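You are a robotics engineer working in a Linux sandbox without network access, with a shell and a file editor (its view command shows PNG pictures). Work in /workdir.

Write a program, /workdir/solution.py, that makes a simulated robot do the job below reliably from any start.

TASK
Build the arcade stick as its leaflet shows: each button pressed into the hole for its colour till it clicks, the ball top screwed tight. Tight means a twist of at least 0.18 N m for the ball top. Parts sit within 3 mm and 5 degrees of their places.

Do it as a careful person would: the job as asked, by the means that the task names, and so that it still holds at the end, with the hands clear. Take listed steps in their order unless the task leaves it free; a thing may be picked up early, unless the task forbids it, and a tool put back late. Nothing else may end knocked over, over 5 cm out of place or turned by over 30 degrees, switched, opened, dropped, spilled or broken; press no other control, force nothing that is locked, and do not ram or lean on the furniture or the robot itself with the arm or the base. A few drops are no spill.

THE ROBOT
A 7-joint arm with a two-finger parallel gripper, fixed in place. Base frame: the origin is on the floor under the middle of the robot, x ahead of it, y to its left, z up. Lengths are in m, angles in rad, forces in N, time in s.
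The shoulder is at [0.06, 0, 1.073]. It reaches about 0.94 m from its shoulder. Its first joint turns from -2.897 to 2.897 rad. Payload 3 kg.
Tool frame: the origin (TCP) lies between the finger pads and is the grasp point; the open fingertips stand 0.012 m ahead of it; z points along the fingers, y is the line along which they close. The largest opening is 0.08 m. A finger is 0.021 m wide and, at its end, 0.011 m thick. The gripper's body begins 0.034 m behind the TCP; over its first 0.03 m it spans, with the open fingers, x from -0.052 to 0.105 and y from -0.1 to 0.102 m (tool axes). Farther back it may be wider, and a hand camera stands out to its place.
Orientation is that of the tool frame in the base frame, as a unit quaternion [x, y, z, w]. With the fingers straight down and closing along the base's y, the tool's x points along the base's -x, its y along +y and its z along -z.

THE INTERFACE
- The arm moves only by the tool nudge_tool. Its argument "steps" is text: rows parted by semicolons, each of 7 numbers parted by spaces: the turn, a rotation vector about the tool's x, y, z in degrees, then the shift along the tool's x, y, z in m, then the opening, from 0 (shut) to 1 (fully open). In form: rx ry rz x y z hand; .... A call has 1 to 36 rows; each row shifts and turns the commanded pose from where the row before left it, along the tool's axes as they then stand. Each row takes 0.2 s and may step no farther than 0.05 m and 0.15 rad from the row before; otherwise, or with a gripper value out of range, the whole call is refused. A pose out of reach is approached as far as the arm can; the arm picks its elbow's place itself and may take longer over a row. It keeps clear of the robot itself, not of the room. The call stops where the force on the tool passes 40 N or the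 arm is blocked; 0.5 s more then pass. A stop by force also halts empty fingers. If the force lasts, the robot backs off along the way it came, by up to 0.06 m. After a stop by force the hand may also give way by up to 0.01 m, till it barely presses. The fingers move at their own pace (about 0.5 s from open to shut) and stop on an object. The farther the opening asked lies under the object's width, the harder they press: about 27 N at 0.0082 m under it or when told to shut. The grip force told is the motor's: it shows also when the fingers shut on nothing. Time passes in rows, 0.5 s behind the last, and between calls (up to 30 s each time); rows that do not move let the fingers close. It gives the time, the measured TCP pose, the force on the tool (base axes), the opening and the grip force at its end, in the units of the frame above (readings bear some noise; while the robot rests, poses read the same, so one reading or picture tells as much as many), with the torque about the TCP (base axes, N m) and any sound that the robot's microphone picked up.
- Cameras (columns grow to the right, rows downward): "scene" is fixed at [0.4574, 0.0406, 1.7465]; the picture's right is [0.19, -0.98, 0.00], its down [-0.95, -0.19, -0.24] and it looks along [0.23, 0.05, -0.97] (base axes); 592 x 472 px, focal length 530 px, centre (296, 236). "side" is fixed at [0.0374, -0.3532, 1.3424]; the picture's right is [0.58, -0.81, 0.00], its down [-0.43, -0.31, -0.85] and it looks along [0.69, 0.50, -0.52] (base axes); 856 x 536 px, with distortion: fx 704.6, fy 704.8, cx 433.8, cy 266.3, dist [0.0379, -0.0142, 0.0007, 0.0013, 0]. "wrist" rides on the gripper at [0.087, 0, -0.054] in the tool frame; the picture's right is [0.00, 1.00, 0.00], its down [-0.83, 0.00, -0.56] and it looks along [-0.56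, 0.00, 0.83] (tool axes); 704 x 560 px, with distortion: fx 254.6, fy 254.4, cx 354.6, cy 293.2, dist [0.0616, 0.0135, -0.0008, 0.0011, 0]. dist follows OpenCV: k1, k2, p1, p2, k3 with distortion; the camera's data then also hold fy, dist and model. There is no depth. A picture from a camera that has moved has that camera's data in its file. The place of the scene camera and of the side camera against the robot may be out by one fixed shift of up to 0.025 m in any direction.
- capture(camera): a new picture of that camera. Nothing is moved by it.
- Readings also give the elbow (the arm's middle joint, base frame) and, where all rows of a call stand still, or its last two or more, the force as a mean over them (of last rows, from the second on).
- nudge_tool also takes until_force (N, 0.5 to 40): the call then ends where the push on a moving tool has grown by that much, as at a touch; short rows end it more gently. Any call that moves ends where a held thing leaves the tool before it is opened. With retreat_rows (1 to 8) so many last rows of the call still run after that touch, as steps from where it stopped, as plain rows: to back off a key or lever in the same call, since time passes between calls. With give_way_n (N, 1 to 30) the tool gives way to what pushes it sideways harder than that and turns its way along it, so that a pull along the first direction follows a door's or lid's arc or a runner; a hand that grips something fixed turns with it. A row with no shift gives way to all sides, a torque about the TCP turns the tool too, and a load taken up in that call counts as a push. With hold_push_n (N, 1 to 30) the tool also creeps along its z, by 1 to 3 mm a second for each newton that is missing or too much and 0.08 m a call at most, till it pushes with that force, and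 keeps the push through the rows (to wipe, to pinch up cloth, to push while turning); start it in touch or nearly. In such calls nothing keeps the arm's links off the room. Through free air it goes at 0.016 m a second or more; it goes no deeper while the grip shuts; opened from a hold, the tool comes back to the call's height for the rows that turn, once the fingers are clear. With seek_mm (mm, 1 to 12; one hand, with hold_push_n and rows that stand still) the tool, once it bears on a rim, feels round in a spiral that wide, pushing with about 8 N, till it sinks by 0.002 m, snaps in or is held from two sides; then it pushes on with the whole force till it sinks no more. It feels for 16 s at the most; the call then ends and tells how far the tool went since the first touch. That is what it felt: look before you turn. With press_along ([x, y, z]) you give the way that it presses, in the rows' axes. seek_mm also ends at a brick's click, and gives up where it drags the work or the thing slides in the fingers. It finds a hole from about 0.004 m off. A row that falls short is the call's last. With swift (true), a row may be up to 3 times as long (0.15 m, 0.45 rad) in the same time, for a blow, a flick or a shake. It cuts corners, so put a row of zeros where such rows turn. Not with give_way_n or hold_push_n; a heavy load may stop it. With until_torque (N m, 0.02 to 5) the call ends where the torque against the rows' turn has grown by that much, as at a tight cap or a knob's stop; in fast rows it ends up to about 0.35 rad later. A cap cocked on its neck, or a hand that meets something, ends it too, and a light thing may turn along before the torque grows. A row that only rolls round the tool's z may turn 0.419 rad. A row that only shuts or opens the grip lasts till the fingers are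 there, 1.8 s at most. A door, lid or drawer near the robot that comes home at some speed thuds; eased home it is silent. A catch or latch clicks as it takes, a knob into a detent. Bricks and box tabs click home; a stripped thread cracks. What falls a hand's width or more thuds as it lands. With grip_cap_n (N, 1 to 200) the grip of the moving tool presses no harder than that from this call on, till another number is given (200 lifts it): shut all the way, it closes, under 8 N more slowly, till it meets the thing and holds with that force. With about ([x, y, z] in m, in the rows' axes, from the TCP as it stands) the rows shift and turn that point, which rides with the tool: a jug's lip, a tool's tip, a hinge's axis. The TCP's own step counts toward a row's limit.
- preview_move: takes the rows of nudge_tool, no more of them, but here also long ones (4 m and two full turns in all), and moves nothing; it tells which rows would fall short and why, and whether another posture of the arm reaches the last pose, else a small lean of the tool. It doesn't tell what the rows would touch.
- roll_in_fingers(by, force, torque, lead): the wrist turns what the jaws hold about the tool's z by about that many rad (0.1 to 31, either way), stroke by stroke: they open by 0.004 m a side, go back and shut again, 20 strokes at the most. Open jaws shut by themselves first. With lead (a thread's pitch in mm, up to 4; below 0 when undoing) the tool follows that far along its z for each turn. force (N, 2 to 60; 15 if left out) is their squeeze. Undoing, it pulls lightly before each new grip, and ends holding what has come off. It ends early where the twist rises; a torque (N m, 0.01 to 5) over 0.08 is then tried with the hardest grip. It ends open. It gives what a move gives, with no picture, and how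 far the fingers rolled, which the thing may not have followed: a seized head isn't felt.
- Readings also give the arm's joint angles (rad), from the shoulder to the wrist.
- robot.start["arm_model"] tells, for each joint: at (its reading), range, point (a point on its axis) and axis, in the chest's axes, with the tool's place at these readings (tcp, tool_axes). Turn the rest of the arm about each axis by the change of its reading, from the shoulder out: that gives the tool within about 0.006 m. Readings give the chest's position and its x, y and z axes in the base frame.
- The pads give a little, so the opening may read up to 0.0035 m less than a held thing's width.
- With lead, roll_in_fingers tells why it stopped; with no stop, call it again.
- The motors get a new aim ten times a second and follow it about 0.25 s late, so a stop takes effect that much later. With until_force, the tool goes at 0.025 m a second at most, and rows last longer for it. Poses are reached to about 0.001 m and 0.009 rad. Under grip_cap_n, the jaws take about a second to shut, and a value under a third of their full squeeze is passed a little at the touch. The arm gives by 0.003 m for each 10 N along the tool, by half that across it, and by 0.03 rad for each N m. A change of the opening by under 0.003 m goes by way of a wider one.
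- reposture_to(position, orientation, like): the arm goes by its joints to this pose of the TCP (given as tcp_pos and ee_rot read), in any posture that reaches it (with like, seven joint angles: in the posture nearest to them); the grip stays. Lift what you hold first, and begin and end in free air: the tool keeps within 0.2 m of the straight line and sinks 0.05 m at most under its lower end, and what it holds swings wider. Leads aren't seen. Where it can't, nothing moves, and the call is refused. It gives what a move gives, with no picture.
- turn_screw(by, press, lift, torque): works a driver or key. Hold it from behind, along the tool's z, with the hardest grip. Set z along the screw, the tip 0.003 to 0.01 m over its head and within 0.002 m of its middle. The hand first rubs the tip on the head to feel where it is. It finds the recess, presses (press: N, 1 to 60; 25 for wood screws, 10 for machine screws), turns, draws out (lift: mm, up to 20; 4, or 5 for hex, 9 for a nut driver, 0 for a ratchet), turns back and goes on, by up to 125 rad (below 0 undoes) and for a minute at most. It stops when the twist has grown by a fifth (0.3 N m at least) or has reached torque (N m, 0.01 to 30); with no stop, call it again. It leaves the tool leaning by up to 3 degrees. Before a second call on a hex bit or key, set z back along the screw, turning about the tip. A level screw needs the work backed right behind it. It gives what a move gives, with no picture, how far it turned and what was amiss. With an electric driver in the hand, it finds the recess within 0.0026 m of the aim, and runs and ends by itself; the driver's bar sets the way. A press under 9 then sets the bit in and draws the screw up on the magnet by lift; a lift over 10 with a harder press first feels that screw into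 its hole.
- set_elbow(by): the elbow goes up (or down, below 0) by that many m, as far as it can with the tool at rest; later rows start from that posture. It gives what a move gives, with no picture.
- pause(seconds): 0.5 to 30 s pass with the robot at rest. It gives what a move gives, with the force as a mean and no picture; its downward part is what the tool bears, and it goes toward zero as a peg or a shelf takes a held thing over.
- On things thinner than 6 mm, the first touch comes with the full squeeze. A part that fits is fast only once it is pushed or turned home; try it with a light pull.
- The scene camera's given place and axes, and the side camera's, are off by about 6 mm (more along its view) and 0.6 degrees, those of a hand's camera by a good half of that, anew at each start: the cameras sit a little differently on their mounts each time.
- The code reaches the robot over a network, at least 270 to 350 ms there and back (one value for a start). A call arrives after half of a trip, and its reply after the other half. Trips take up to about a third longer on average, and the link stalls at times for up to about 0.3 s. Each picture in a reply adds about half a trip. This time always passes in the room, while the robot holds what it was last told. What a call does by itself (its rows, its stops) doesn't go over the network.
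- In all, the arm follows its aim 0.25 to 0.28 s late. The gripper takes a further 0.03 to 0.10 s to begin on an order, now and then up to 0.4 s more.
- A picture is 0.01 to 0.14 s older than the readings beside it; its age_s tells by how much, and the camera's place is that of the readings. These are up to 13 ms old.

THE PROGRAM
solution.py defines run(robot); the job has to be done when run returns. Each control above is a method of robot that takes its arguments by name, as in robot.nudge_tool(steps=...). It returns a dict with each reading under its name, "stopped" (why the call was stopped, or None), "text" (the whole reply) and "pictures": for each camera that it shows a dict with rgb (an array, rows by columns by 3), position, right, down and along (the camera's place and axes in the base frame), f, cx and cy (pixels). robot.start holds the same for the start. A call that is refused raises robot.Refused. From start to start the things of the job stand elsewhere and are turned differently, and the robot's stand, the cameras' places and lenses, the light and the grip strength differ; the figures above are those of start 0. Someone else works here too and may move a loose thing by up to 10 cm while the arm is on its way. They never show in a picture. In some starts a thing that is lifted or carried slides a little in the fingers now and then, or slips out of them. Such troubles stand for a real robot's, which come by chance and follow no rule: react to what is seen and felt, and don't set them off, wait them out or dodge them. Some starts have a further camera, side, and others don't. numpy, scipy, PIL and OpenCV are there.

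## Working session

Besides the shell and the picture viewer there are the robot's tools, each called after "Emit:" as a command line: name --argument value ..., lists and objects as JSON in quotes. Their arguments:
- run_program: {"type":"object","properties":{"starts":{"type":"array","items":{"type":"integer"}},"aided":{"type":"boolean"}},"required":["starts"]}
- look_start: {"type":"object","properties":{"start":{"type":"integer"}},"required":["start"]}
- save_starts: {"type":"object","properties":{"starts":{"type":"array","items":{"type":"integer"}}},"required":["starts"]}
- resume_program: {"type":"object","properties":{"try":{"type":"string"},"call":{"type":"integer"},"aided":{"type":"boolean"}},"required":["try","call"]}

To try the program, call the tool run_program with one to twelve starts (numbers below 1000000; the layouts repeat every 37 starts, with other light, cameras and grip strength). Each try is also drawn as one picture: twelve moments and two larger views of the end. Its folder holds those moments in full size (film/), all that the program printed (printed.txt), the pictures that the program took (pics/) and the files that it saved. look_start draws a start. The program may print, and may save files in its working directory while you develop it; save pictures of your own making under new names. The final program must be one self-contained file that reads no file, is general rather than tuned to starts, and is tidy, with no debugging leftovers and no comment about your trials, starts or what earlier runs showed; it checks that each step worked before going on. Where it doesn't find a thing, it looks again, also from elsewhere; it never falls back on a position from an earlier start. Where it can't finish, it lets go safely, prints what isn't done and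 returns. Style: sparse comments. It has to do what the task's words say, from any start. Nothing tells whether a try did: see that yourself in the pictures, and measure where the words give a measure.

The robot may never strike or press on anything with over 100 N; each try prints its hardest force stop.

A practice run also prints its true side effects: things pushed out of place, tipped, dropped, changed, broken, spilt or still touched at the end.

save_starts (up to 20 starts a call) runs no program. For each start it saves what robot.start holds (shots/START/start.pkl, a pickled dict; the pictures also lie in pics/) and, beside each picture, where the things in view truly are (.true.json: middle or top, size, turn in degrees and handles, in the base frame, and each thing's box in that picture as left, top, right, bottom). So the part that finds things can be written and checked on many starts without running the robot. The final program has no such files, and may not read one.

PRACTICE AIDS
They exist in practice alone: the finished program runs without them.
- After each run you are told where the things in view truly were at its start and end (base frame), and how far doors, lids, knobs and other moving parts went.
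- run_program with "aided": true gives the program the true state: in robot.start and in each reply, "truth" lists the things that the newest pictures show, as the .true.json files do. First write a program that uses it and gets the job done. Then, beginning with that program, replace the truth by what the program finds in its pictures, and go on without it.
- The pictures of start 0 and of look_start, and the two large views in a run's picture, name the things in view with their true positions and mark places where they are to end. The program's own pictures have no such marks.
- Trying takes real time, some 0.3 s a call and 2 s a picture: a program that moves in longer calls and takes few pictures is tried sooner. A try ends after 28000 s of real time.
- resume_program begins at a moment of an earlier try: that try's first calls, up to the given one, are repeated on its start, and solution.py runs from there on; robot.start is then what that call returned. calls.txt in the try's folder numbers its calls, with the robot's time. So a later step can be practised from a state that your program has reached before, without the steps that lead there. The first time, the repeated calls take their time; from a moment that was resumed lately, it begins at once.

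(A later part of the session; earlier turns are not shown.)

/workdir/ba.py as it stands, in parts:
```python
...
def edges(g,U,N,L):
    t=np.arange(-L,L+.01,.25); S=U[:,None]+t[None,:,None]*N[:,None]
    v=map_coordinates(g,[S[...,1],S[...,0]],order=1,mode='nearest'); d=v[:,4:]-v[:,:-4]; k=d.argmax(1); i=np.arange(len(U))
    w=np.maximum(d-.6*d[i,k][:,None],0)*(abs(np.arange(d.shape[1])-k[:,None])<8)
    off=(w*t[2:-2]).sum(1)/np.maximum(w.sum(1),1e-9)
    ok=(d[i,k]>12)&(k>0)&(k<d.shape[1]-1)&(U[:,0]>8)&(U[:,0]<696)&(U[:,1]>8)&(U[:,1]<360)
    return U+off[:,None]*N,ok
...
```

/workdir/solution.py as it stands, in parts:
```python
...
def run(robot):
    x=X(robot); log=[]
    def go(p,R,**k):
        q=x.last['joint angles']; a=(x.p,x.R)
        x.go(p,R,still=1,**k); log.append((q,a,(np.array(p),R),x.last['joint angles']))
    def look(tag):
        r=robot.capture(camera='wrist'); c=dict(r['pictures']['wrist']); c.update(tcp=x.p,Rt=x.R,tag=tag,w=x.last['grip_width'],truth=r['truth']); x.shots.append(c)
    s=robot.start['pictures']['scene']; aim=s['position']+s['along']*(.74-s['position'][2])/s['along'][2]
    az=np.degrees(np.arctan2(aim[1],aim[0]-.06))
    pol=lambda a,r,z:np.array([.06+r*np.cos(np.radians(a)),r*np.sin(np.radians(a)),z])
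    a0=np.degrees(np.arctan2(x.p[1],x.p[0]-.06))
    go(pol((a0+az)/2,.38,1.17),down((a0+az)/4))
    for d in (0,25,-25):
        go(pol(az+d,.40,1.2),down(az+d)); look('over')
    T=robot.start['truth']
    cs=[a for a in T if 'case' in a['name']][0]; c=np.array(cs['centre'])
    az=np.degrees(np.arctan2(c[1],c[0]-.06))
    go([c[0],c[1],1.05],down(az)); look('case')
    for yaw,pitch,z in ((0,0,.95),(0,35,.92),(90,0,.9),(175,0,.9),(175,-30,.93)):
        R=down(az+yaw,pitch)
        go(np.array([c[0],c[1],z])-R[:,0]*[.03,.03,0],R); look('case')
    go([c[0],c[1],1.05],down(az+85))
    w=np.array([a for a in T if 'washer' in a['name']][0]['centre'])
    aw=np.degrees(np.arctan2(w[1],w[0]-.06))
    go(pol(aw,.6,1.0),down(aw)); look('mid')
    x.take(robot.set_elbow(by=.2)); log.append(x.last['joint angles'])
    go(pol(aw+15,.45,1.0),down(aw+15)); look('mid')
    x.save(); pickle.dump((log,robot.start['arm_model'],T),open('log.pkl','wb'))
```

View /workdir/v/a.png

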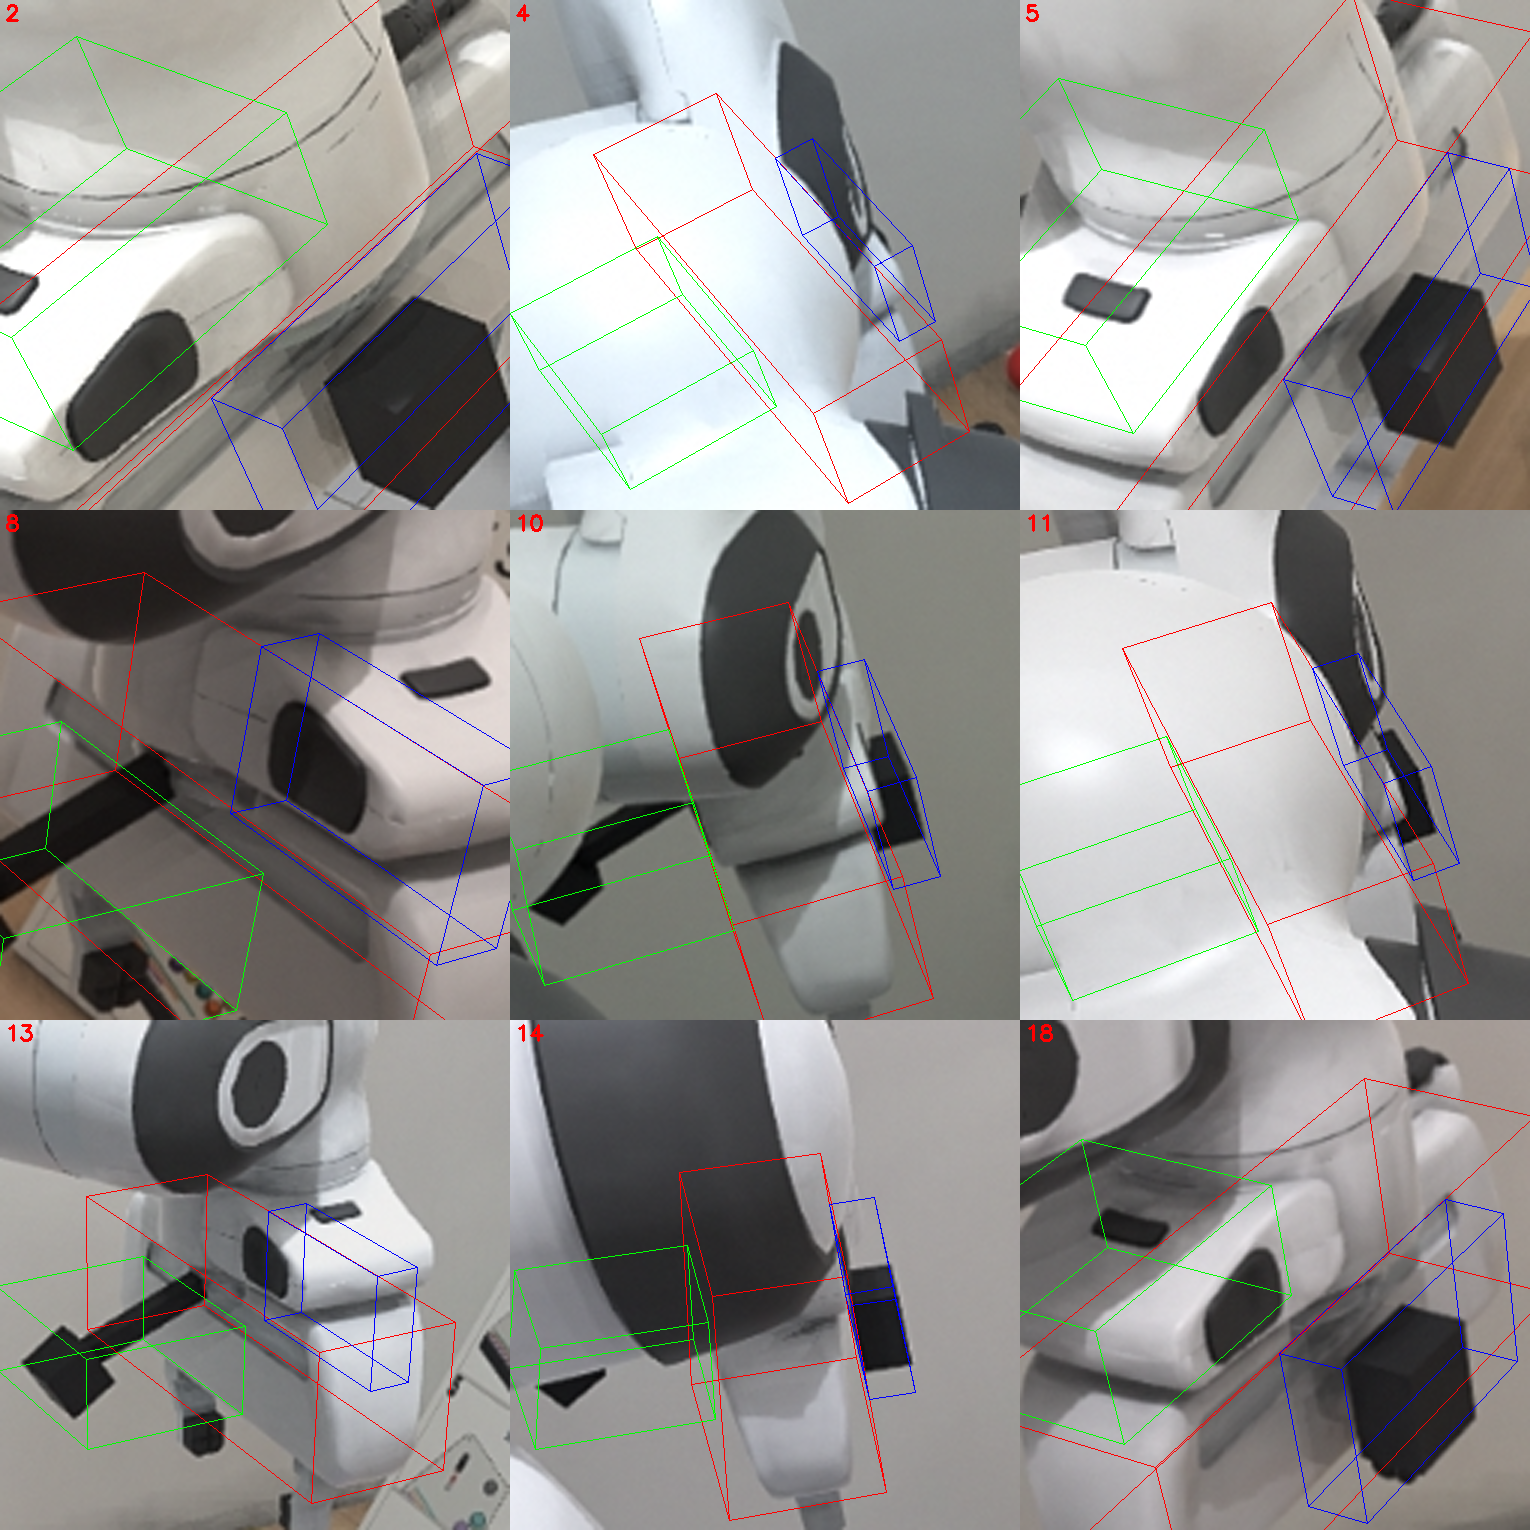

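```bash
cd /workdir
mkdir -p src; cat > src/a_see.py <<'E'
"""Assembles the arcade stick: nine buttons, then the shaft sleeve, the dust washer and the ball top.

All is measured with the wrist camera, which is first calibrated on the case's panel.
A tool pose is (x, y, z, yaw, pitch); the fingers always close along a level line.
"""
from dataclasses import dataclass, field

import cv2
import numpy as np
from scipy.ndimage import map_coordinates
from scipy.optimize import least_squares
from scipy.spatial.transform import Rotation

MM = 0.001
UP = np.array([0.0, 0.0, 1.0])
USUAL_DESK_HEIGHT = 0.74

# The case, in its own frame: x runs from the stick to the buttons, z up from the panel.
CASE_HALF = np.array([143, 98]) * MM
PANEL_HALF = np.array([141.8, 96.7]) * MM
CASE_HEIGHT = 54 * MM
HOLES = np.array([(-32, 66, 0), (2, 6, 0), (35.5, 20, 0), (71.5, 20, 0), (107.5, 14, 0),
                  (-5, -33, 0), (28.5, -19, 0), (64.5, -19, 0), (100.5, -25, 0)]) * MM
HOLE_RADII = np.array([12] + [15] * 8) * MM
STRIPES = np.array([(-130, 98, -63, -69), (-130, 54.5, -72.7, -78.7), (-130, 12, -82.5, -88.5)]) * MM
SHAFT = np.array([-84.5, -8, 0]) * MM
SHAFT_HEIGHT = 37 * MM
BUTTON_DEPTH = 18 * MM
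STAND_HALF = np.array([100, 27.5]) * MM
STAND_HEIGHT, PEG_HEIGHT, PEG_PITCH, WASHER_REST = 11 * MM, 27 * MM, 65 * MM, 22 * MM

# The leaflet's order: start button, far row, near row, each row from the stick's side.
BUTTON_PLAN = ("start", "teal", "orange", "purple", "yellow", "purple", "yellow", "teal", "orange")

# Chroma is (log R/G, log B/G) against the panel's white; a colour is (hue in degrees, least saturation).
WOOD = np.array([0.20, -0.23])
COLOURS = {"teal": (178, 0.25), "purple": (66, 0.25), "red": (-7, 0.50),
           "orange": (-49, 0.56), "yellow": (-81, 0.52)}


class Shape:
    """A turned part, given as (height, radius) rings in mm from its underside up."""

    def __init__(self, colour, rings, grip_height):
        rings = np.array(rings) * MM
        self.colour, self.grip_height = colour, grip_height * MM
        self.height, self.radius = rings.max(0)
        self.points = np.concatenate([np.c_[r * circle(36), np.full(36, h - self.height / 2)] for h, r in rings])

    def at(self, centre, axis=UP):
        side = unit(np.cross(axis, np.eye(3)[np.argmin(np.abs(axis))]))
        return centre + self.points @ np.array([side, np.cross(axis, side), axis])


@dataclass(eq=False)
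class Part:
    kind: str
    centre: np.ndarray
    axis: np.ndarray = field(default_factory=UP.copy)
    match: float = 0.0

    @property
    def shape(self):
        return SHAPES[self.kind]

    @property
    def points(self):
        return self.shape.at(self.centre, self.axis)


def unit(v):
    return v / np.linalg.norm(v, axis=-1, keepdims=True)


def distance(a, b):
    return float(np.linalg.norm(a[:2] - b[:2]))


def wrap(angle):
    return (angle + np.pi) % (2 * np.pi) - np.pi


def circle(n):
    angles = np.arange(n) * 2 * np.pi / n
    return np.c_[np.cos(angles), np.sin(angles)]


def about_z(angle):
    c, s = np.cos(angle), np.sin(angle)
    return np.array([[c, -s, 0], [s, c, 0], [0, 0, 1]])


def lattice(*ticks):
    return np.stack(np.meshgrid(*ticks, indexing="ij"), -1).reshape(-1, len(ticks))


def to_world(frame, points):
    """A frame is (x, y, z, yaw)."""
    return frame[:3] + points @ about_z(frame[3]).T


def to_local(frame, points):
    return (points - frame[:3]) @ about_z(frame[3])


def box_distance(points, half):
    d = np.abs(points[..., :2]) - half
    return np.linalg.norm(np.maximum(d, 0), axis=-1) + np.minimum(d.max(-1), 0)


def disc(radius):
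    size = 2 * int(round(radius)) + 1
    return cv2.getStructuringElement(cv2.MORPH_ELLIPSE, (size, size))


def depth_inside(mask):
    return cv2.distanceTransform(mask.astype(np.uint8), cv2.DIST_L2, 5)


def large_patches(mask, area):
    _, labels, stats, _ = cv2.connectedComponentsWithStats(mask.astype(np.uint8))
    return mask.astype(bool) & (stats[labels, cv2.CC_STAT_AREA] >= area)


BUTTON_RINGS = [(0, 14.3), (18, 14.7), (18, 16.5), (21, 16.5), (25.5, 12.3), (26, 8)]
BALL_RINGS = [(15.5 + 17.5 * np.sin(a), 17.5 * np.cos(a)) for a in np.radians(np.linspace(-62.3, 90, 17))]
SHAPES = {colour: Shape(colour, BUTTON_RINGS, 26.5) for colour in ("teal", "orange", "purple", "yellow")}
SHAPES.update(start=Shape("black", [(h, r - 3) for h, r in BUTTON_RINGS], 26.5),
              sleeve=Shape("black", [(0, 7), (28, 7)], 25),
              washer=Shape("black", [(0, 20), (2, 20)], 7),
              ball=Shape("red", BALL_RINGS, 18.5))


def finger_points(gap):
    """Surface points of both fingers in the tool frame."""
    x, y, z = lattice([-1, 0, 1], [0, 0.5, 1], np.linspace(12, -34, 7) * MM).T
    back = (12 * MM - z) / (46 * MM)
    finger = np.c_[x * 10.5 * MM, gap / 2 + y * (11 + 15 * back) * MM, z]
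    return np.stack([finger, finger * [1, -1, 1]])


def panel_edges():
    """Points on the panel's visible edges, their normals towards the white, and the hole of each (or -1)."""
    pieces = [(hole[:2] + r * circle(24), circle(24), i) for i, (hole, r) in enumerate(zip(HOLES, HOLE_RADII))]

    def line(a, b, normal, inset):
        length = distance(np.array(a), np.array(b))
        t = np.linspace(inset, length - inset, max(2, int(length / (7 * MM))))[:, None] / length
        pieces.append((a + t * np.subtract(b, a), np.tile(normal, (len(t), 1)), -1))

    x, y = PANEL_HALF
    for s in (-1, 1):
        line((-x, s * y), (x, s * y), (0, -s), 16 * MM)
        line((s * x, -y), (s * x, y), (-s, 0), 16 * MM)
    for left, right, top, bottom in STRIPES:
        line((left, top), (right, top), (0, 1), 8 * MM)
        line((left, bottom), (right, bottom), (0, -1), 10 * MM)
    points, normals = (np.concatenate([np.pad(p[k], ((0, 0), (0, 1))) for p in pieces]) for k in (0, 1))
    return points, normals, np.concatenate([np.full(len(p[0]), p[2]) for p in pieces])


EDGE_POINTS, EDGE_NORMALS, EDGE_HOLES = panel_edges()
CASE_CORNERS = lattice(CASE_HALF[0] * np.array([-1, 1]), CASE_HALF[1] * np.array([-1, 1]), [-CASE_HEIGHT, 0])


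class View:
    """A wrist picture with its camera model and the pixels that the hand covers."""

    def __init__(self, picture, tool_position, tool_axes, gap):
        u, _, vt = np.linalg.svd(np.c_[picture["right"], picture["down"], picture["along"]])
        self.given = np.array(picture["position"], float), u @ vt
        self.focal = np.array([picture["f"], picture.get("fy", picture["f"])])
        self.middle = np.array([picture["cx"], picture["cy"]])
        self.dist = np.array(picture.get("dist", np.zeros(5)), float)
        self.tool_position, self.tool_axes, self.gap = tool_position, tool_axes, gap
        rgb = picture["rgb"].astype(np.float32)
        self.whiteness = cv2.GaussianBlur(rgb.min(2), (0, 0), 0.5)
        self.rgb = cv2.GaussianBlur(rgb, (0, 0), 0.8)

    def aim(self, correction):
        position, axes = self.given
        self.position = position + axes @ correction[:3]
        self.axes = axes @ Rotation.from_rotvec(correction[3:]).as_matrix()

    def prepare(self, correction, white):
        self.aim(correction)
        balanced = self.rgb * (white.mean() / white).astype(np.float32)
        logs = np.log(balanced + 6)
        self.chroma = logs[..., [0, 2]] - logs[..., [1]]
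        self.light = balanced.max(2)
        self.warmth = balanced[..., 0] - balanced[..., 2]
        self.neutral = np.linalg.norm(self.chroma, axis=2) < 0.13
        self.wood = np.linalg.norm(self.chroma - 1.25 * WOOD, axis=2) < 0.17
        self.level = np.percentile(self.light[self.wood], 70) if self.wood.mean() > 0.02 else np.median(self.light)
        self.wood &= self.light > 0.25 * self.level
        palm = lattice([-0.022, 0.022], np.linspace(-0.1, 0.1, 21), [-0.034])
        solids = [*finger_points(self.gap), palm]
        self.hand = self.cover([self.tool_position + s @ self.tool_axes.T for s in solids], 3)
        self.hand[np.argmax(self.hand[:, self.hand.shape[1] // 2][::-1] == 0) * -1 - 1:] = True

    def project(self, points):
        local = (points - self.position) @ self.axes
        xy = np.clip(local[..., :2] / np.maximum(local[..., 2:], 1e-4), -3, 3)
        x, y, r = xy[..., 0], xy[..., 1], (xy ** 2).sum(-1)
        k1, k2, p1, p2, k3 = self.dist
        gain = 1 + np.minimum(r, 4) * (k1 + np.minimum(r, 4) * (k2 + np.minimum(r, 4) * k3))
        bent = np.stack([x * gain + 2 * p1 * x * y + p2 * (r + 2 * x * x),
                         y * gain + 2 * p2 * x * y + p1 * (r + 2 * y * y)], -1)
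        return bent * self.focal + self.middle

    def ray(self, pixel):
        normalised = ((np.asarray(pixel, float) - self.middle) / self.focal).reshape(1, 1, 2)
        return unit(self.axes @ np.append(cv2.undistortPoints(normalised, np.eye(3), self.dist).ravel(), 1))

    def on_plane(self, pixel, z):
        ray = self.ray(pixel)
        return self.position + ray * (z - self.position[2]) / min(ray[2], -1e-3)

    def scale(self, point):
        """Pixels to the metre at a point."""
        return self.focal[0] / max((point - self.position) @ self.axes[:, 2], 0.01)

    def cover(self, solids, grow=0):
        """The pixels that convex solids, given by points, take up."""
        mask = np.zeros(self.whiteness.shape, np.uint8)
        for points in solids:
            hull = cv2.convexHull(np.round(self.project(points) * 8).astype(np.int32))
            cv2.fillConvexPoly(mask, hull, 1, shift=3)
        return cv2.dilate(mask, disc(grow)) > 0

    def sample(self, image, points, outside=0.0):
        """An image's values where points (rows x columns x 3) are seen."""
        uv = self.project(points).astype(np.float32)
        return cv2.remap(image.astype(np.float32), uv[..., 0], uv[..., 1], cv2.INTER_LINEAR, borderValue=outside)

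    def strength(self, colour):
        """Above zero where the picture has this colour."""
        if colour == "black":
            return np.minimum(0.5 - self.light / self.level, 0.30 - 4 * self.warmth / self.level)
        hue, least = COLOURS[colour]
        turned = self.chroma @ about_z(np.radians(hue))[:2, :2].astype(np.float32)
        return np.minimum(turned[..., 0] - np.abs(turned[..., 1]) - least, self.light / self.level - 0.15)


class Grid:
    """A square raster on a level plane."""

    def __init__(self, centre, z, half, step):
        ticks = np.arange(-half, half + step / 2, step)
        self.step, self.corner = step, np.array(centre[:2]) - half
        self.points = lattice(centre[0] + ticks, centre[1] + ticks, [z]).reshape(len(ticks), len(ticks), 3)

    def read(self, image, points):
        index = np.moveaxis((points[..., :2] - self.corner) / self.step, -1, 0)
        return map_coordinates(image, index, order=1, mode="nearest")

    def distance_to(self, mask):
        return np.minimum(depth_inside(~mask) - depth_inside(mask), 1000) * self.step

    def search(self, image, pattern, half, turns):
        """The frame in which pattern(local points) agrees best with an image, and the agreement."""
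        offsets = Grid((0, 0), 0, np.ceil(half / self.step) * self.step, self.step).points
        margin = len(offsets) // 2
        padded = np.pad(image.astype(np.float32), margin)

        def attempt(yaw):
            scores = cv2.matchTemplate(padded, pattern(offsets @ about_z(yaw)).astype(np.float32), cv2.TM_CCORR)
            return float(scores.max()), np.append(self.points[np.unravel_index(scores.argmax(), scores.shape)], yaw)

        _, frame = max(map(attempt, turns), key=lambda found: found[0])
        score, frame = max(map(attempt, frame[3] + np.radians(np.arange(-4, 5))), key=lambda found: found[0])
        return frame, score


def contrast(inside, outside):
    return inside / inside.sum() - outside / outside.sum()


def panel_pattern(points):
    x, y = points[..., 0], points[..., 1]
    marks = (np.linalg.norm(points[..., None, :] - HOLES, axis=-1) < HOLE_RADII).any(-1)
    for left, right, top, bottom in STRIPES:
        marks |= (x > left) & (x < right) & (y < top + MM) & (y > bottom - MM)
    edge = box_distance(points, PANEL_HALF)
    return contrast((edge < 0) & ~marks, 2.0 * marks + ((edge > 0) & (edge < 10 * MM)))


def stand_pattern(points):
    edge = box_distance(points, STAND_HALF)
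    return contrast(edge < 0, (edge > 2 * MM) & (edge < 14 * MM))


def trace_edges(view, case, chosen, reach):
    """Where the chosen panel edges are in a picture, searching reach metres to both sides."""
    start = view.project(to_world(case, EDGE_POINTS[chosen]))
    span = view.project(to_world(case, EDGE_POINTS[chosen] + reach * EDGE_NORMALS[chosen])) - start
    tangent = view.project(to_world(case, EDGE_POINTS[chosen] + MM * np.cross(UP, EDGE_NORMALS[chosen]))) - start
    normal = unit(tangent[:, ::-1] * [1, -1])
    normal *= np.sign((normal * span).sum(1))[:, None]
    t = np.linspace(-1, 1, 41) * np.maximum((normal * span).sum(1), 2.0)[:, None]
    dark, bright = (map_coordinates(view.whiteness, (start[:, None] + (t + d)[..., None] * normal[:, None]).T[::-1],
                                    order=1, mode="nearest").T for d in (-0.8, 0.8))
    rise = (bright - dark) / (bright.max(1, keepdims=True) + 10)
    peak = (rise * (1 - 0.3 * np.linspace(-1, 1, 41) ** 2)).argmax(1)[:, None]
    top, place = np.take_along_axis(rise, peak, 1), np.take_along_axis(t, peak, 1)
    weight = np.maximum(rise - 0.6 * top, 0) * (np.abs(t - place) < 2) + 1e-9
    found = start + ((weight * t).sum(1) / weight.sum(1))[:, None] * normal
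    good = (top[:, 0] > 0.12) & (peak[:, 0] % 40 > 0)
    return chosen[good], found[good], normal[good]


def edge_errors(view, case, traced, bias):
    chosen, found, normal = traced
    return ((view.project(to_world(case, EDGE_POINTS[chosen])) - found) * normal).sum(1) - bias


def solve(errors, start, scale=0.5):
    return least_squares(errors, start, loss="cauchy", f_scale=scale, x_scale=MM, max_nfev=40).x


def outline_fit(view, strength, hidden, part, pose, start):
    """Fits pose(parameters) -> (centre, axis) of a part to the outline of its colour in a picture."""
    directions, x = circle(32), np.append(start, 0.0)
    for slack in (6 * MM, 3.5 * MM, 2.5 * MM):
        points = part.shape.at(*pose(x[:-1]))
        near = view.cover([points], max(2, slack * view.scale(part.centre)))
        blob = cv2.morphologyEx((near & (strength > 0) & ~hidden).astype(np.uint8), cv2.MORPH_OPEN, disc(1))
        if blob.sum() < 12:
            return Part(part.kind, part.centre, part.axis)
        seen = (np.argwhere(large_patches(blob, 0.1 * blob.sum()) | (blob.sum() < 0))[:, ::-1] @ directions.T)
        if not len(seen):
            return Part(part.kind, part.centre, part.axis)
        seen = seen.max(0) + 0.3
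        pixels = view.project(points)
        tips = np.round(pixels[(pixels @ directions.T).argmax(0)] + 3 * directions)
        usable = map_coordinates(hidden.astype(np.uint8), tips.T[::-1], order=0, cval=1) == 0

        def errors(x):
            reach = (view.project(part.shape.at(*pose(x[:-1]))) @ directions.T).max(0)
            return np.append((reach - seen)[usable] + x[-1] / MM, 4 * x[-1] / MM)

        x = solve(errors, x, 0.8)
    fitted = Part(part.kind, *pose(x[:-1]))
    fitted.match = overlap(view, strength, hidden, fitted)
    return fitted


def overlap(view, strength, hidden, part):
    """How well a part's outline agrees with its colour in a picture, up to 1."""
    inside = view.cover([part.points])
    near = view.cover([part.points], max(3, 7 * MM * view.scale(part.centre))) & ~hidden
    blob = (strength > 0) & near
    if (inside & near).sum() < 0.3 * inside.sum() or not (blob & inside).any():
        return 0.0
    filled = np.zeros(blob.shape, np.uint8)
    cv2.fillConvexPoly(filled, cv2.convexHull(cv2.findNonZero((blob & inside).astype(np.uint8))), 1)
    common = ((filled > 0) & near).sum() + (blob & inside).sum()
    return float(common / 2 / ((inside | blob) & near).sum())


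class Scene:
    """What is known of the desk and the things on it."""

    def __init__(self):
        self.correction, self.edge_bias, self.white = np.zeros(6), 0.0, np.ones(3)
        self.desk = USUAL_DESK_HEIGHT
        self.case = self.stand = self.grid = None
        self.loose, self.placed = [], {}

    def prepare(self, view):
        view.prepare(self.correction, self.white)
        return view

    def fitted_parts(self):
        return [Part(kind, to_world(self.case, local)) for kind, local in self.placed.values()]

    def case_solids(self):
        shaft = to_world(self.case, SHAFT + lattice([-0.005, 0.005], [-0.005, 0.005], [0, SHAFT_HEIGHT]))
        return [to_world(self.case, CASE_CORNERS), shaft] + [part.points for part in self.fitted_parts()]

    def visible_edges(self, view, case, hidden):
        fitted = [SHAPES[kind].at(to_world(case, local)) for kind, local in self.placed.values()]
        blocked = cv2.dilate((hidden | view.cover(fitted)).astype(np.uint8), disc(3))
        blocked[:6] = blocked[:, :6] = blocked[:, -6:] = 1
        clear = view.sample(blocked, to_world(case, EDGE_POINTS)[None], 1.0)[0] == 0
        return np.flatnonzero(clear & ~np.isin(EDGE_HOLES, list(self.placed)))

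    def fit_case(self, view, case, hidden, free=(0, 1, 3)):
        """Refines a frame of the case; also gives the share of its edges that agree, and the traced edges."""
        case, free = case.copy(), list(free)
        for reach in (6 * MM, 4 * MM, 2.5 * MM, 1.5 * MM):
            chosen = self.visible_edges(view, case, hidden)
            crosswise = np.abs(EDGE_NORMALS[:, 0]) > 0.7
            if min(crosswise[chosen].sum(), (~crosswise[chosen]).sum()) < 10:
                return case, 0.0, None
            traced = trace_edges(view, case, chosen, reach)
            if len(traced[0]) < 15:
                return case, 0.0, None
            case += solve(lambda x: edge_errors(view, case + x @ np.eye(4)[free], traced, self.edge_bias),
                          np.zeros(len(free))) @ np.eye(4)[free]
        agreeing = traced[0][np.abs(edge_errors(view, case, traced, self.edge_bias)) < 1.2]
        return case, min(group[agreeing].sum() / group[chosen].sum() for group in (crosswise, ~crosswise)), traced

    def search_case(self, view, hidden, free=(0, 1, 3)):
        z = self.desk + CASE_HEIGHT
        height = view.position[2] - z
        grid = Grid(view.position + view.axes[:, 2] * min(height, 0.3), z, min(0.25 + height, 0.6), 4 * MM)
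        white = view.neutral & (view.light > 0.35 * np.percentile(view.light, 90))
        image = view.sample((2.0 * white - 1) * ~hidden, grid.points)
        frame, _ = grid.search(image, panel_pattern, 0.19, np.radians(np.arange(0, 360, 6)))
        return self.fit_case(view, frame, hidden, free)

    def locate_case(self, view, held=None):
        hidden = view.hand | view.cover([held.points] if held else [], 4)
        case, share, _ = self.fit_case(view, self.case, hidden)
        if share < 0.8:
            case, share, _ = max((case, share, None), self.search_case(view, hidden), key=lambda found: found[1])
        if share > 0.6:
            self.case = case
        return share > 0.6

    def take_white(self, view):
        points = lattice(np.linspace(-0.12, 0.12, 25), np.linspace(-0.05, 0.08, 14), [0])
        colours = view.sample(view.rgb, to_world(self.case, points)[None])[0]
        colours = colours[(colours.min(1) > 0.6 * np.median(colours)) & (colours.max(1) < 245)]
        if len(colours) > 20:
            self.white = np.median(colours / colours.mean(1, keepdims=True), 0)

    def calibrate(self, views, traced):
        """Fits the camera's mount, the case and the desk's height to several views of the panel."""
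        def errors(x):
            for view in views:
                view.aim(x[4:10])
            pixels = [edge_errors(view, x[:4], edges, x[10] / MM) for view, edges in zip(views, traced)]
            return np.concatenate(pixels + [x[4:7] / 0.01, x[7:10] / 0.02])

        x = solve(errors, np.r_[self.case, self.correction, 0.0], 8.0)
        for _ in range(2):
            x = solve(errors, x)
            errors(x)
            traced = [trace_edges(v, x[:4], self.visible_edges(v, x[:4], v.hand), 2 * MM) for v in views]
        worst = max(np.median(np.abs(edge_errors(v, x[:4], e, x[10] / MM))) for v, e in zip(views, traced))
        if worst < 0.6:
            self.case, self.correction, self.edge_bias = x[:4], x[4:10], x[10] / MM
            self.desk = x[2] - CASE_HEIGHT
        return worst < 0.6
E
cat > t1.py <<'E'
import pickle,glob,time,sys
exec(open('src/a_see.py').read())
np.set_printoptions(suppress=True,precision=2,linewidth=200)
for f in sorted(glob.glob('runs/012_*/shots.pkl')):
    S=pickle.load(open(f,'rb')); sc=Scene(); t=time.time()
    V=[sc.prepare(View(c,c['tcp'],c['Rt'],c['w'])) for c in S]
    tr=[[a for a in c['truth'] if 'case' in a['name']][0] for c in S]
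    R=[sc.search_case(v,v.hand,(0,1,2,3)) for v in V[:9]]
    print(f[14:17],'shares',np.array([r[1] for r in R]),'err',[int(1000*distance(r[0],np.array(a['centre']))) for r,a in zip(R,tr)],'t %.1f'%(time.time()-t))
    sc.case=R[3][0]; sc.take_white(V[3]); t=time.time()
    ids=[i for i in range(3,9) if R[i][1]>.5]
    ok=sc.calibrate([V[i] for i in ids],[R[i][2] for i in ids])
    print('   ',ok,(sc.case[:2]-tr[3]['centre'][:2])*1000,'z %.4f yaw %.1f'%(sc.case[2],np.degrees(wrap(sc.case[3]-np.radians(tr[3]['yaw'])))),sc.correction*1000,'bias %.2f'%sc.edge_bias,sc.white,'t %.1f'%(time.time()-t))
E
python t1.py
```

```text
37/ shares [1.   0.96 1.   0.94 0.89 0.9  0.9  0.94 0.75] err [5, 4, 5, 5, 4, 4, 4, 3, 5] t 8.2
    True [-0.08 -0.84] z 0.7919 yaw -0.1 [ 2.58 -1.25  6.75  0.3   3.66 -2.29] bias 0.40 [0.98 1.01 1.01] t 0.3
42/ shares [1.   1.   1.   1.   0.89 1.   0.99 1.   0.99] err [2, 1, 5, 4, 4, 4, 4, 5, 4] t 7.8
    True [0.   0.72] z 0.7919 yaw 0.3 [ 1.05  4.32  1.73 -0.73 -3.67  4.89] bias 0.24 [1.03 0.99 0.98] t 0.4
44/ shares [1.   1.   1.   0.95 0.81 1.   0.97 0.98 0.93] err [4, 4, 4, 4, 4, 2, 5, 5, 6] t 6.8
    True [0.91 0.11] z 0.7925 yaw 0.3 [1.38 1.93 5.36 0.06 0.42 3.83] bias 0.11 [1.05 1.   0.96] t 0.3
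47/ shares [1.   1.   1.   0.98 0.87 1.   0.97 0.96 0.08] err [4, 5, 3, 2, 2, 2, 3, 2, 418] t 5.9
    False [-0.46 -2.93] z 0.7914 yaw 0.1 [0. 0. 0. 0. 0. 0.] bias 0.00 [1.03 1.   0.97] t 0.5
52/ shares [1.   1.   1.   0.99 0.88 0.99 0.94 0.99 1.  ] err [4, 2, 5, 5, 5, 2, 4, 4, 5] t 6.2
    True [-0.45  0.9 ] z 0.7924 yaw 0.5 [-0.44  2.08  6.14  1.73 -3.13  1.73] bias 0.16 [1.01 1.   0.99] t 0.3
53/ shares [1.   1.   1.   1.   0.99 1.   0.96 0.87 0.08] err [4, 3, 4, 4, 3, 3, 4, 5, 253] t 5.9
    True [ 0.75 -0.3 ] z 0.7920 yaw 0.3 [-1.23  2.81  2.06 -2.07 -5.25  2.76] bias 0.25 [1.04 1.02 0.94] t 0.3
56/ shares [1.   1.   1.   0.98 0.84 1.   0.98 0.97 0.93] err [3, 3, 4, 4, 4, 5, 3, 3, 3] t 6.2
    True [ 1.03 -0.38] z 0.7927 yaw -0.1 [-3.88  3.49 -1.93 -0.51  2.31 -3.32] bias 0.30 [1.04 1.01 0.94] t 0.4
63/ shares [1.   1.   1.   0.99 0.86 0.91 0.97 0.8  0.91] err [3, 3, 3, 2, 2, 3, 1, 2, 1] t 6.3
    True [-0.52 -0.58] z 0.7926 yaw -0.0 [ 0.7  -3.25  2.1   1.93 -9.02 -1.79] bias 0.23 [0.98 1.01 1.01] t 0.3
65/ shares [1.   1.   1.   0.96 0.85 0.91 0.87 0.87 0.85] err [2, 2, 3, 3, 2, 2, 1, 1, 2] t 6.3
    True [0.52 0.2 ] z 0.7929 yaw 0.0 [ 0.14  0.51  2.34  0.77 -6.96  1.15] bias 0.18 [1.03 1.   0.97] t 0.3
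68/ shares [0.98 1.   1.   0.98 0.81 1.   1.   0.99 0.99] err [2, 3, 1, 2, 2, 2, 2, 1, 1] t 6.1
    True [0.87 0.81] z 0.7922 yaw -0.2 [ 2.44 -1.06 -0.91 -1.56 -4.8   0.89] bias 0.15 [1.01 1.   0.99] t 0.3
72/ shares [1.   1.   1.   0.98 0.92 1.   1.   1.   0.98] err [1, 2, 1, 0, 0, 1, 1, 2, 2] t 5.9
    True [ 0.75 -1.19] z 0.7924 yaw 0.1 [-0.85 -0.46  2.21  1.03 -1.32  4.58] bias 0.34 [1.03 0.99 0.98] t 0.3
73/ shares [1.   1.   1.   0.99 0.95 1.   0.81 0.88 0.94] err [4, 3, 4, 3, 2, 2, 2, 2, 1] t 6.1
    True [ 0.32 -0.1 ] z 0.7927 yaw 0.3 [ 0.02  0.35 -0.45  5.31  8.5   2.52] bias 0.28 [0.99 1.   1.01] t 0.3
```

```bash
cd /workdir; cat > t2.py <<'E'
import pickle,glob,time,sys
exec(open('src/a_see.py').read())
np.set_printoptions(suppress=True,precision=2,linewidth=200)
P0=EDGE_POINTS.copy()
# piece ids
pid=np.zeros(len(P0),int); k=0
for i in range(1,len(P0)):
    if EDGE_HOLES[i]!=EDGE_HOLES[i-1] or (EDGE_HOLES[i]<0 and not np.allclose(EDGE_NORMALS[i],EDGE_NORMALS[i-1])): k+=1
    pid[i]=k
out=[]
for f in sorted(glob.glob('runs/012_*/shots.pkl')):
    if '47' in f: continue
    S=pickle.load(open(f,'rb')); sc=Scene(); EDGE_POINTS[:]=P0
    V=[sc.prepare(View(c,c['tcp'],c['Rt'],c['w'])) for c in S]
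    R=[sc.search_case(v,v.hand,(0,1,2,3)) for v in V[:9]]
    sc.case=R[3][0]; ids=[i for i in range(0,9) if R[i][1]>.5]; V=[V[i] for i in ids]
    sc.calibrate(V,[R[i][2] for i in ids])
    T=[trace_edges(v,sc.case,sc.visible_edges(v,sc.case,v.hand),2*MM) for v in V]
    def errors(x):
        d=x[11:]; P=P0.copy(); h=EDGE_HOLES>=0
        P[h,:2]+=d[:18].reshape(9,2)[EDGE_HOLES[h]]; P[h]+=EDGE_NORMALS[h]*np.where(EDGE_HOLES[h]==0,d[18],d[19])[:,None]
        P[~h]+=EDGE_NORMALS[~h]*d[20:30][pid[~h]-9][:,None]
        P[h,2]+=d[30]; P[(pid>=9)&(pid<13),2]+=d[31]
        EDGE_POINTS[:]=P
        for v in V: v.aim(x[4:10])
        return np.concatenate([edge_errors(v,x[:4],e,x[10]/MM) for v,e in zip(V,T)]+[d/.003,[d[:18:2].mean()/1e-5,d[1:18:2].mean()/1e-5,(d[7]-d[3]+d[17]-d[11])/1e-5]])
    x=solve(errors,np.r_[sc.case,sc.correction,sc.edge_bias*MM,np.zeros(32)])
    e=errors(x); print(f[14:17],'z %.4f bias %.2f'%(x[2],x[10]/MM),'med',np.median(abs(e)).round(3),(x[4:10]-sc.correction)*1000,x[-2:]*1000); out.append(x[11:]*1000)
m=np.mean(out,0); s=np.std(out,0)
print('holes',m[:18].reshape(9,2).T,'r',m[18:20],'lines',m[20:30],'dz',m[30:]); print(s)
E
python t2.py
```

```text
37/ z 0.7924 bias 0.52 med 0.139 [ 0.01 -0.02  0.23 -0.04  0.01 -0.  ] [-0.25 -0.48]
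42/ z 0.7930 bias 0.29 med 0.112 [ 0.17  0.09  0.18  0.28 -1.02  0.27] [-0.77 -1.12]
44/ z 0.7928 bias 0.19 med 0.102 [ 0.03 -0.02  0.08 -0.13  0.01 -0.35] [-0.45 -0.6 ]
52/ z 0.7929 bias 0.20 med 0.092 [ 0.11  0.04  0.24  0.04 -0.37 -0.31] [-0.33 -0.66]
53/ z 0.7926 bias 0.25 med 0.126 [-0.01  0.13  0.16  0.45 -0.07 -0.12] [-0.32 -0.5 ]
56/ z 0.7932 bias 0.37 med 0.101 [ 0.11 -0.05  0.21 -0.27 -0.3  -0.16] [-0.45 -0.73]
63/ z 0.7931 bias 0.27 med 0.128 [ 0.06  0.02  0.16 -0.15 -0.16 -0.32] [-0.45 -0.49]
65/ z 0.7932 bias 0.26 med 0.105 [-0.02  0.02  0.1   0.08  0.1  -0.03] [-0.19 -0.35]
68/ z 0.7926 bias 0.21 med 0.099 [ 0.02 -0.04  0.06 -0.27 -0.04 -0.17] [-0.5 -0.5]
72/ z 0.7931 bias 0.41 med 0.114 [ 0.15  0.16  0.44  0.29 -0.62 -0.2 ] [ 0.01 -0.73]
73/ z 0.7932 bias 0.34 med 0.126 [ 0.04 -0.    0.07 -0.12 -0.06 -0.51] [-0.67 -0.63]
holes [[ 0.07  0.05  0.01 -0.03 -0.03  0.04 -0.   -0.04 -0.08]
 [-0.04 -0.01 -0.02 -0.01 -0.02  0.04  0.02  0.02  0.03]] r [-0.06 -0.04] lines [-0.01  0.1   0.03  0.11  0.65 -0.37  0.54 -0.21  0.49 -0.2 ] dz [-0.4  -0.62]
[0.1  0.09 0.04 0.02 0.02 0.03 0.04 0.02 0.08 0.01 0.07 0.05 0.02 0.04 0.03 0.03 0.07 0.04 0.03 0.04 0.08 0.18 0.08 0.07 0.09 0.1  0.1  0.09 0.11 0.1  0.21 0.19]
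```

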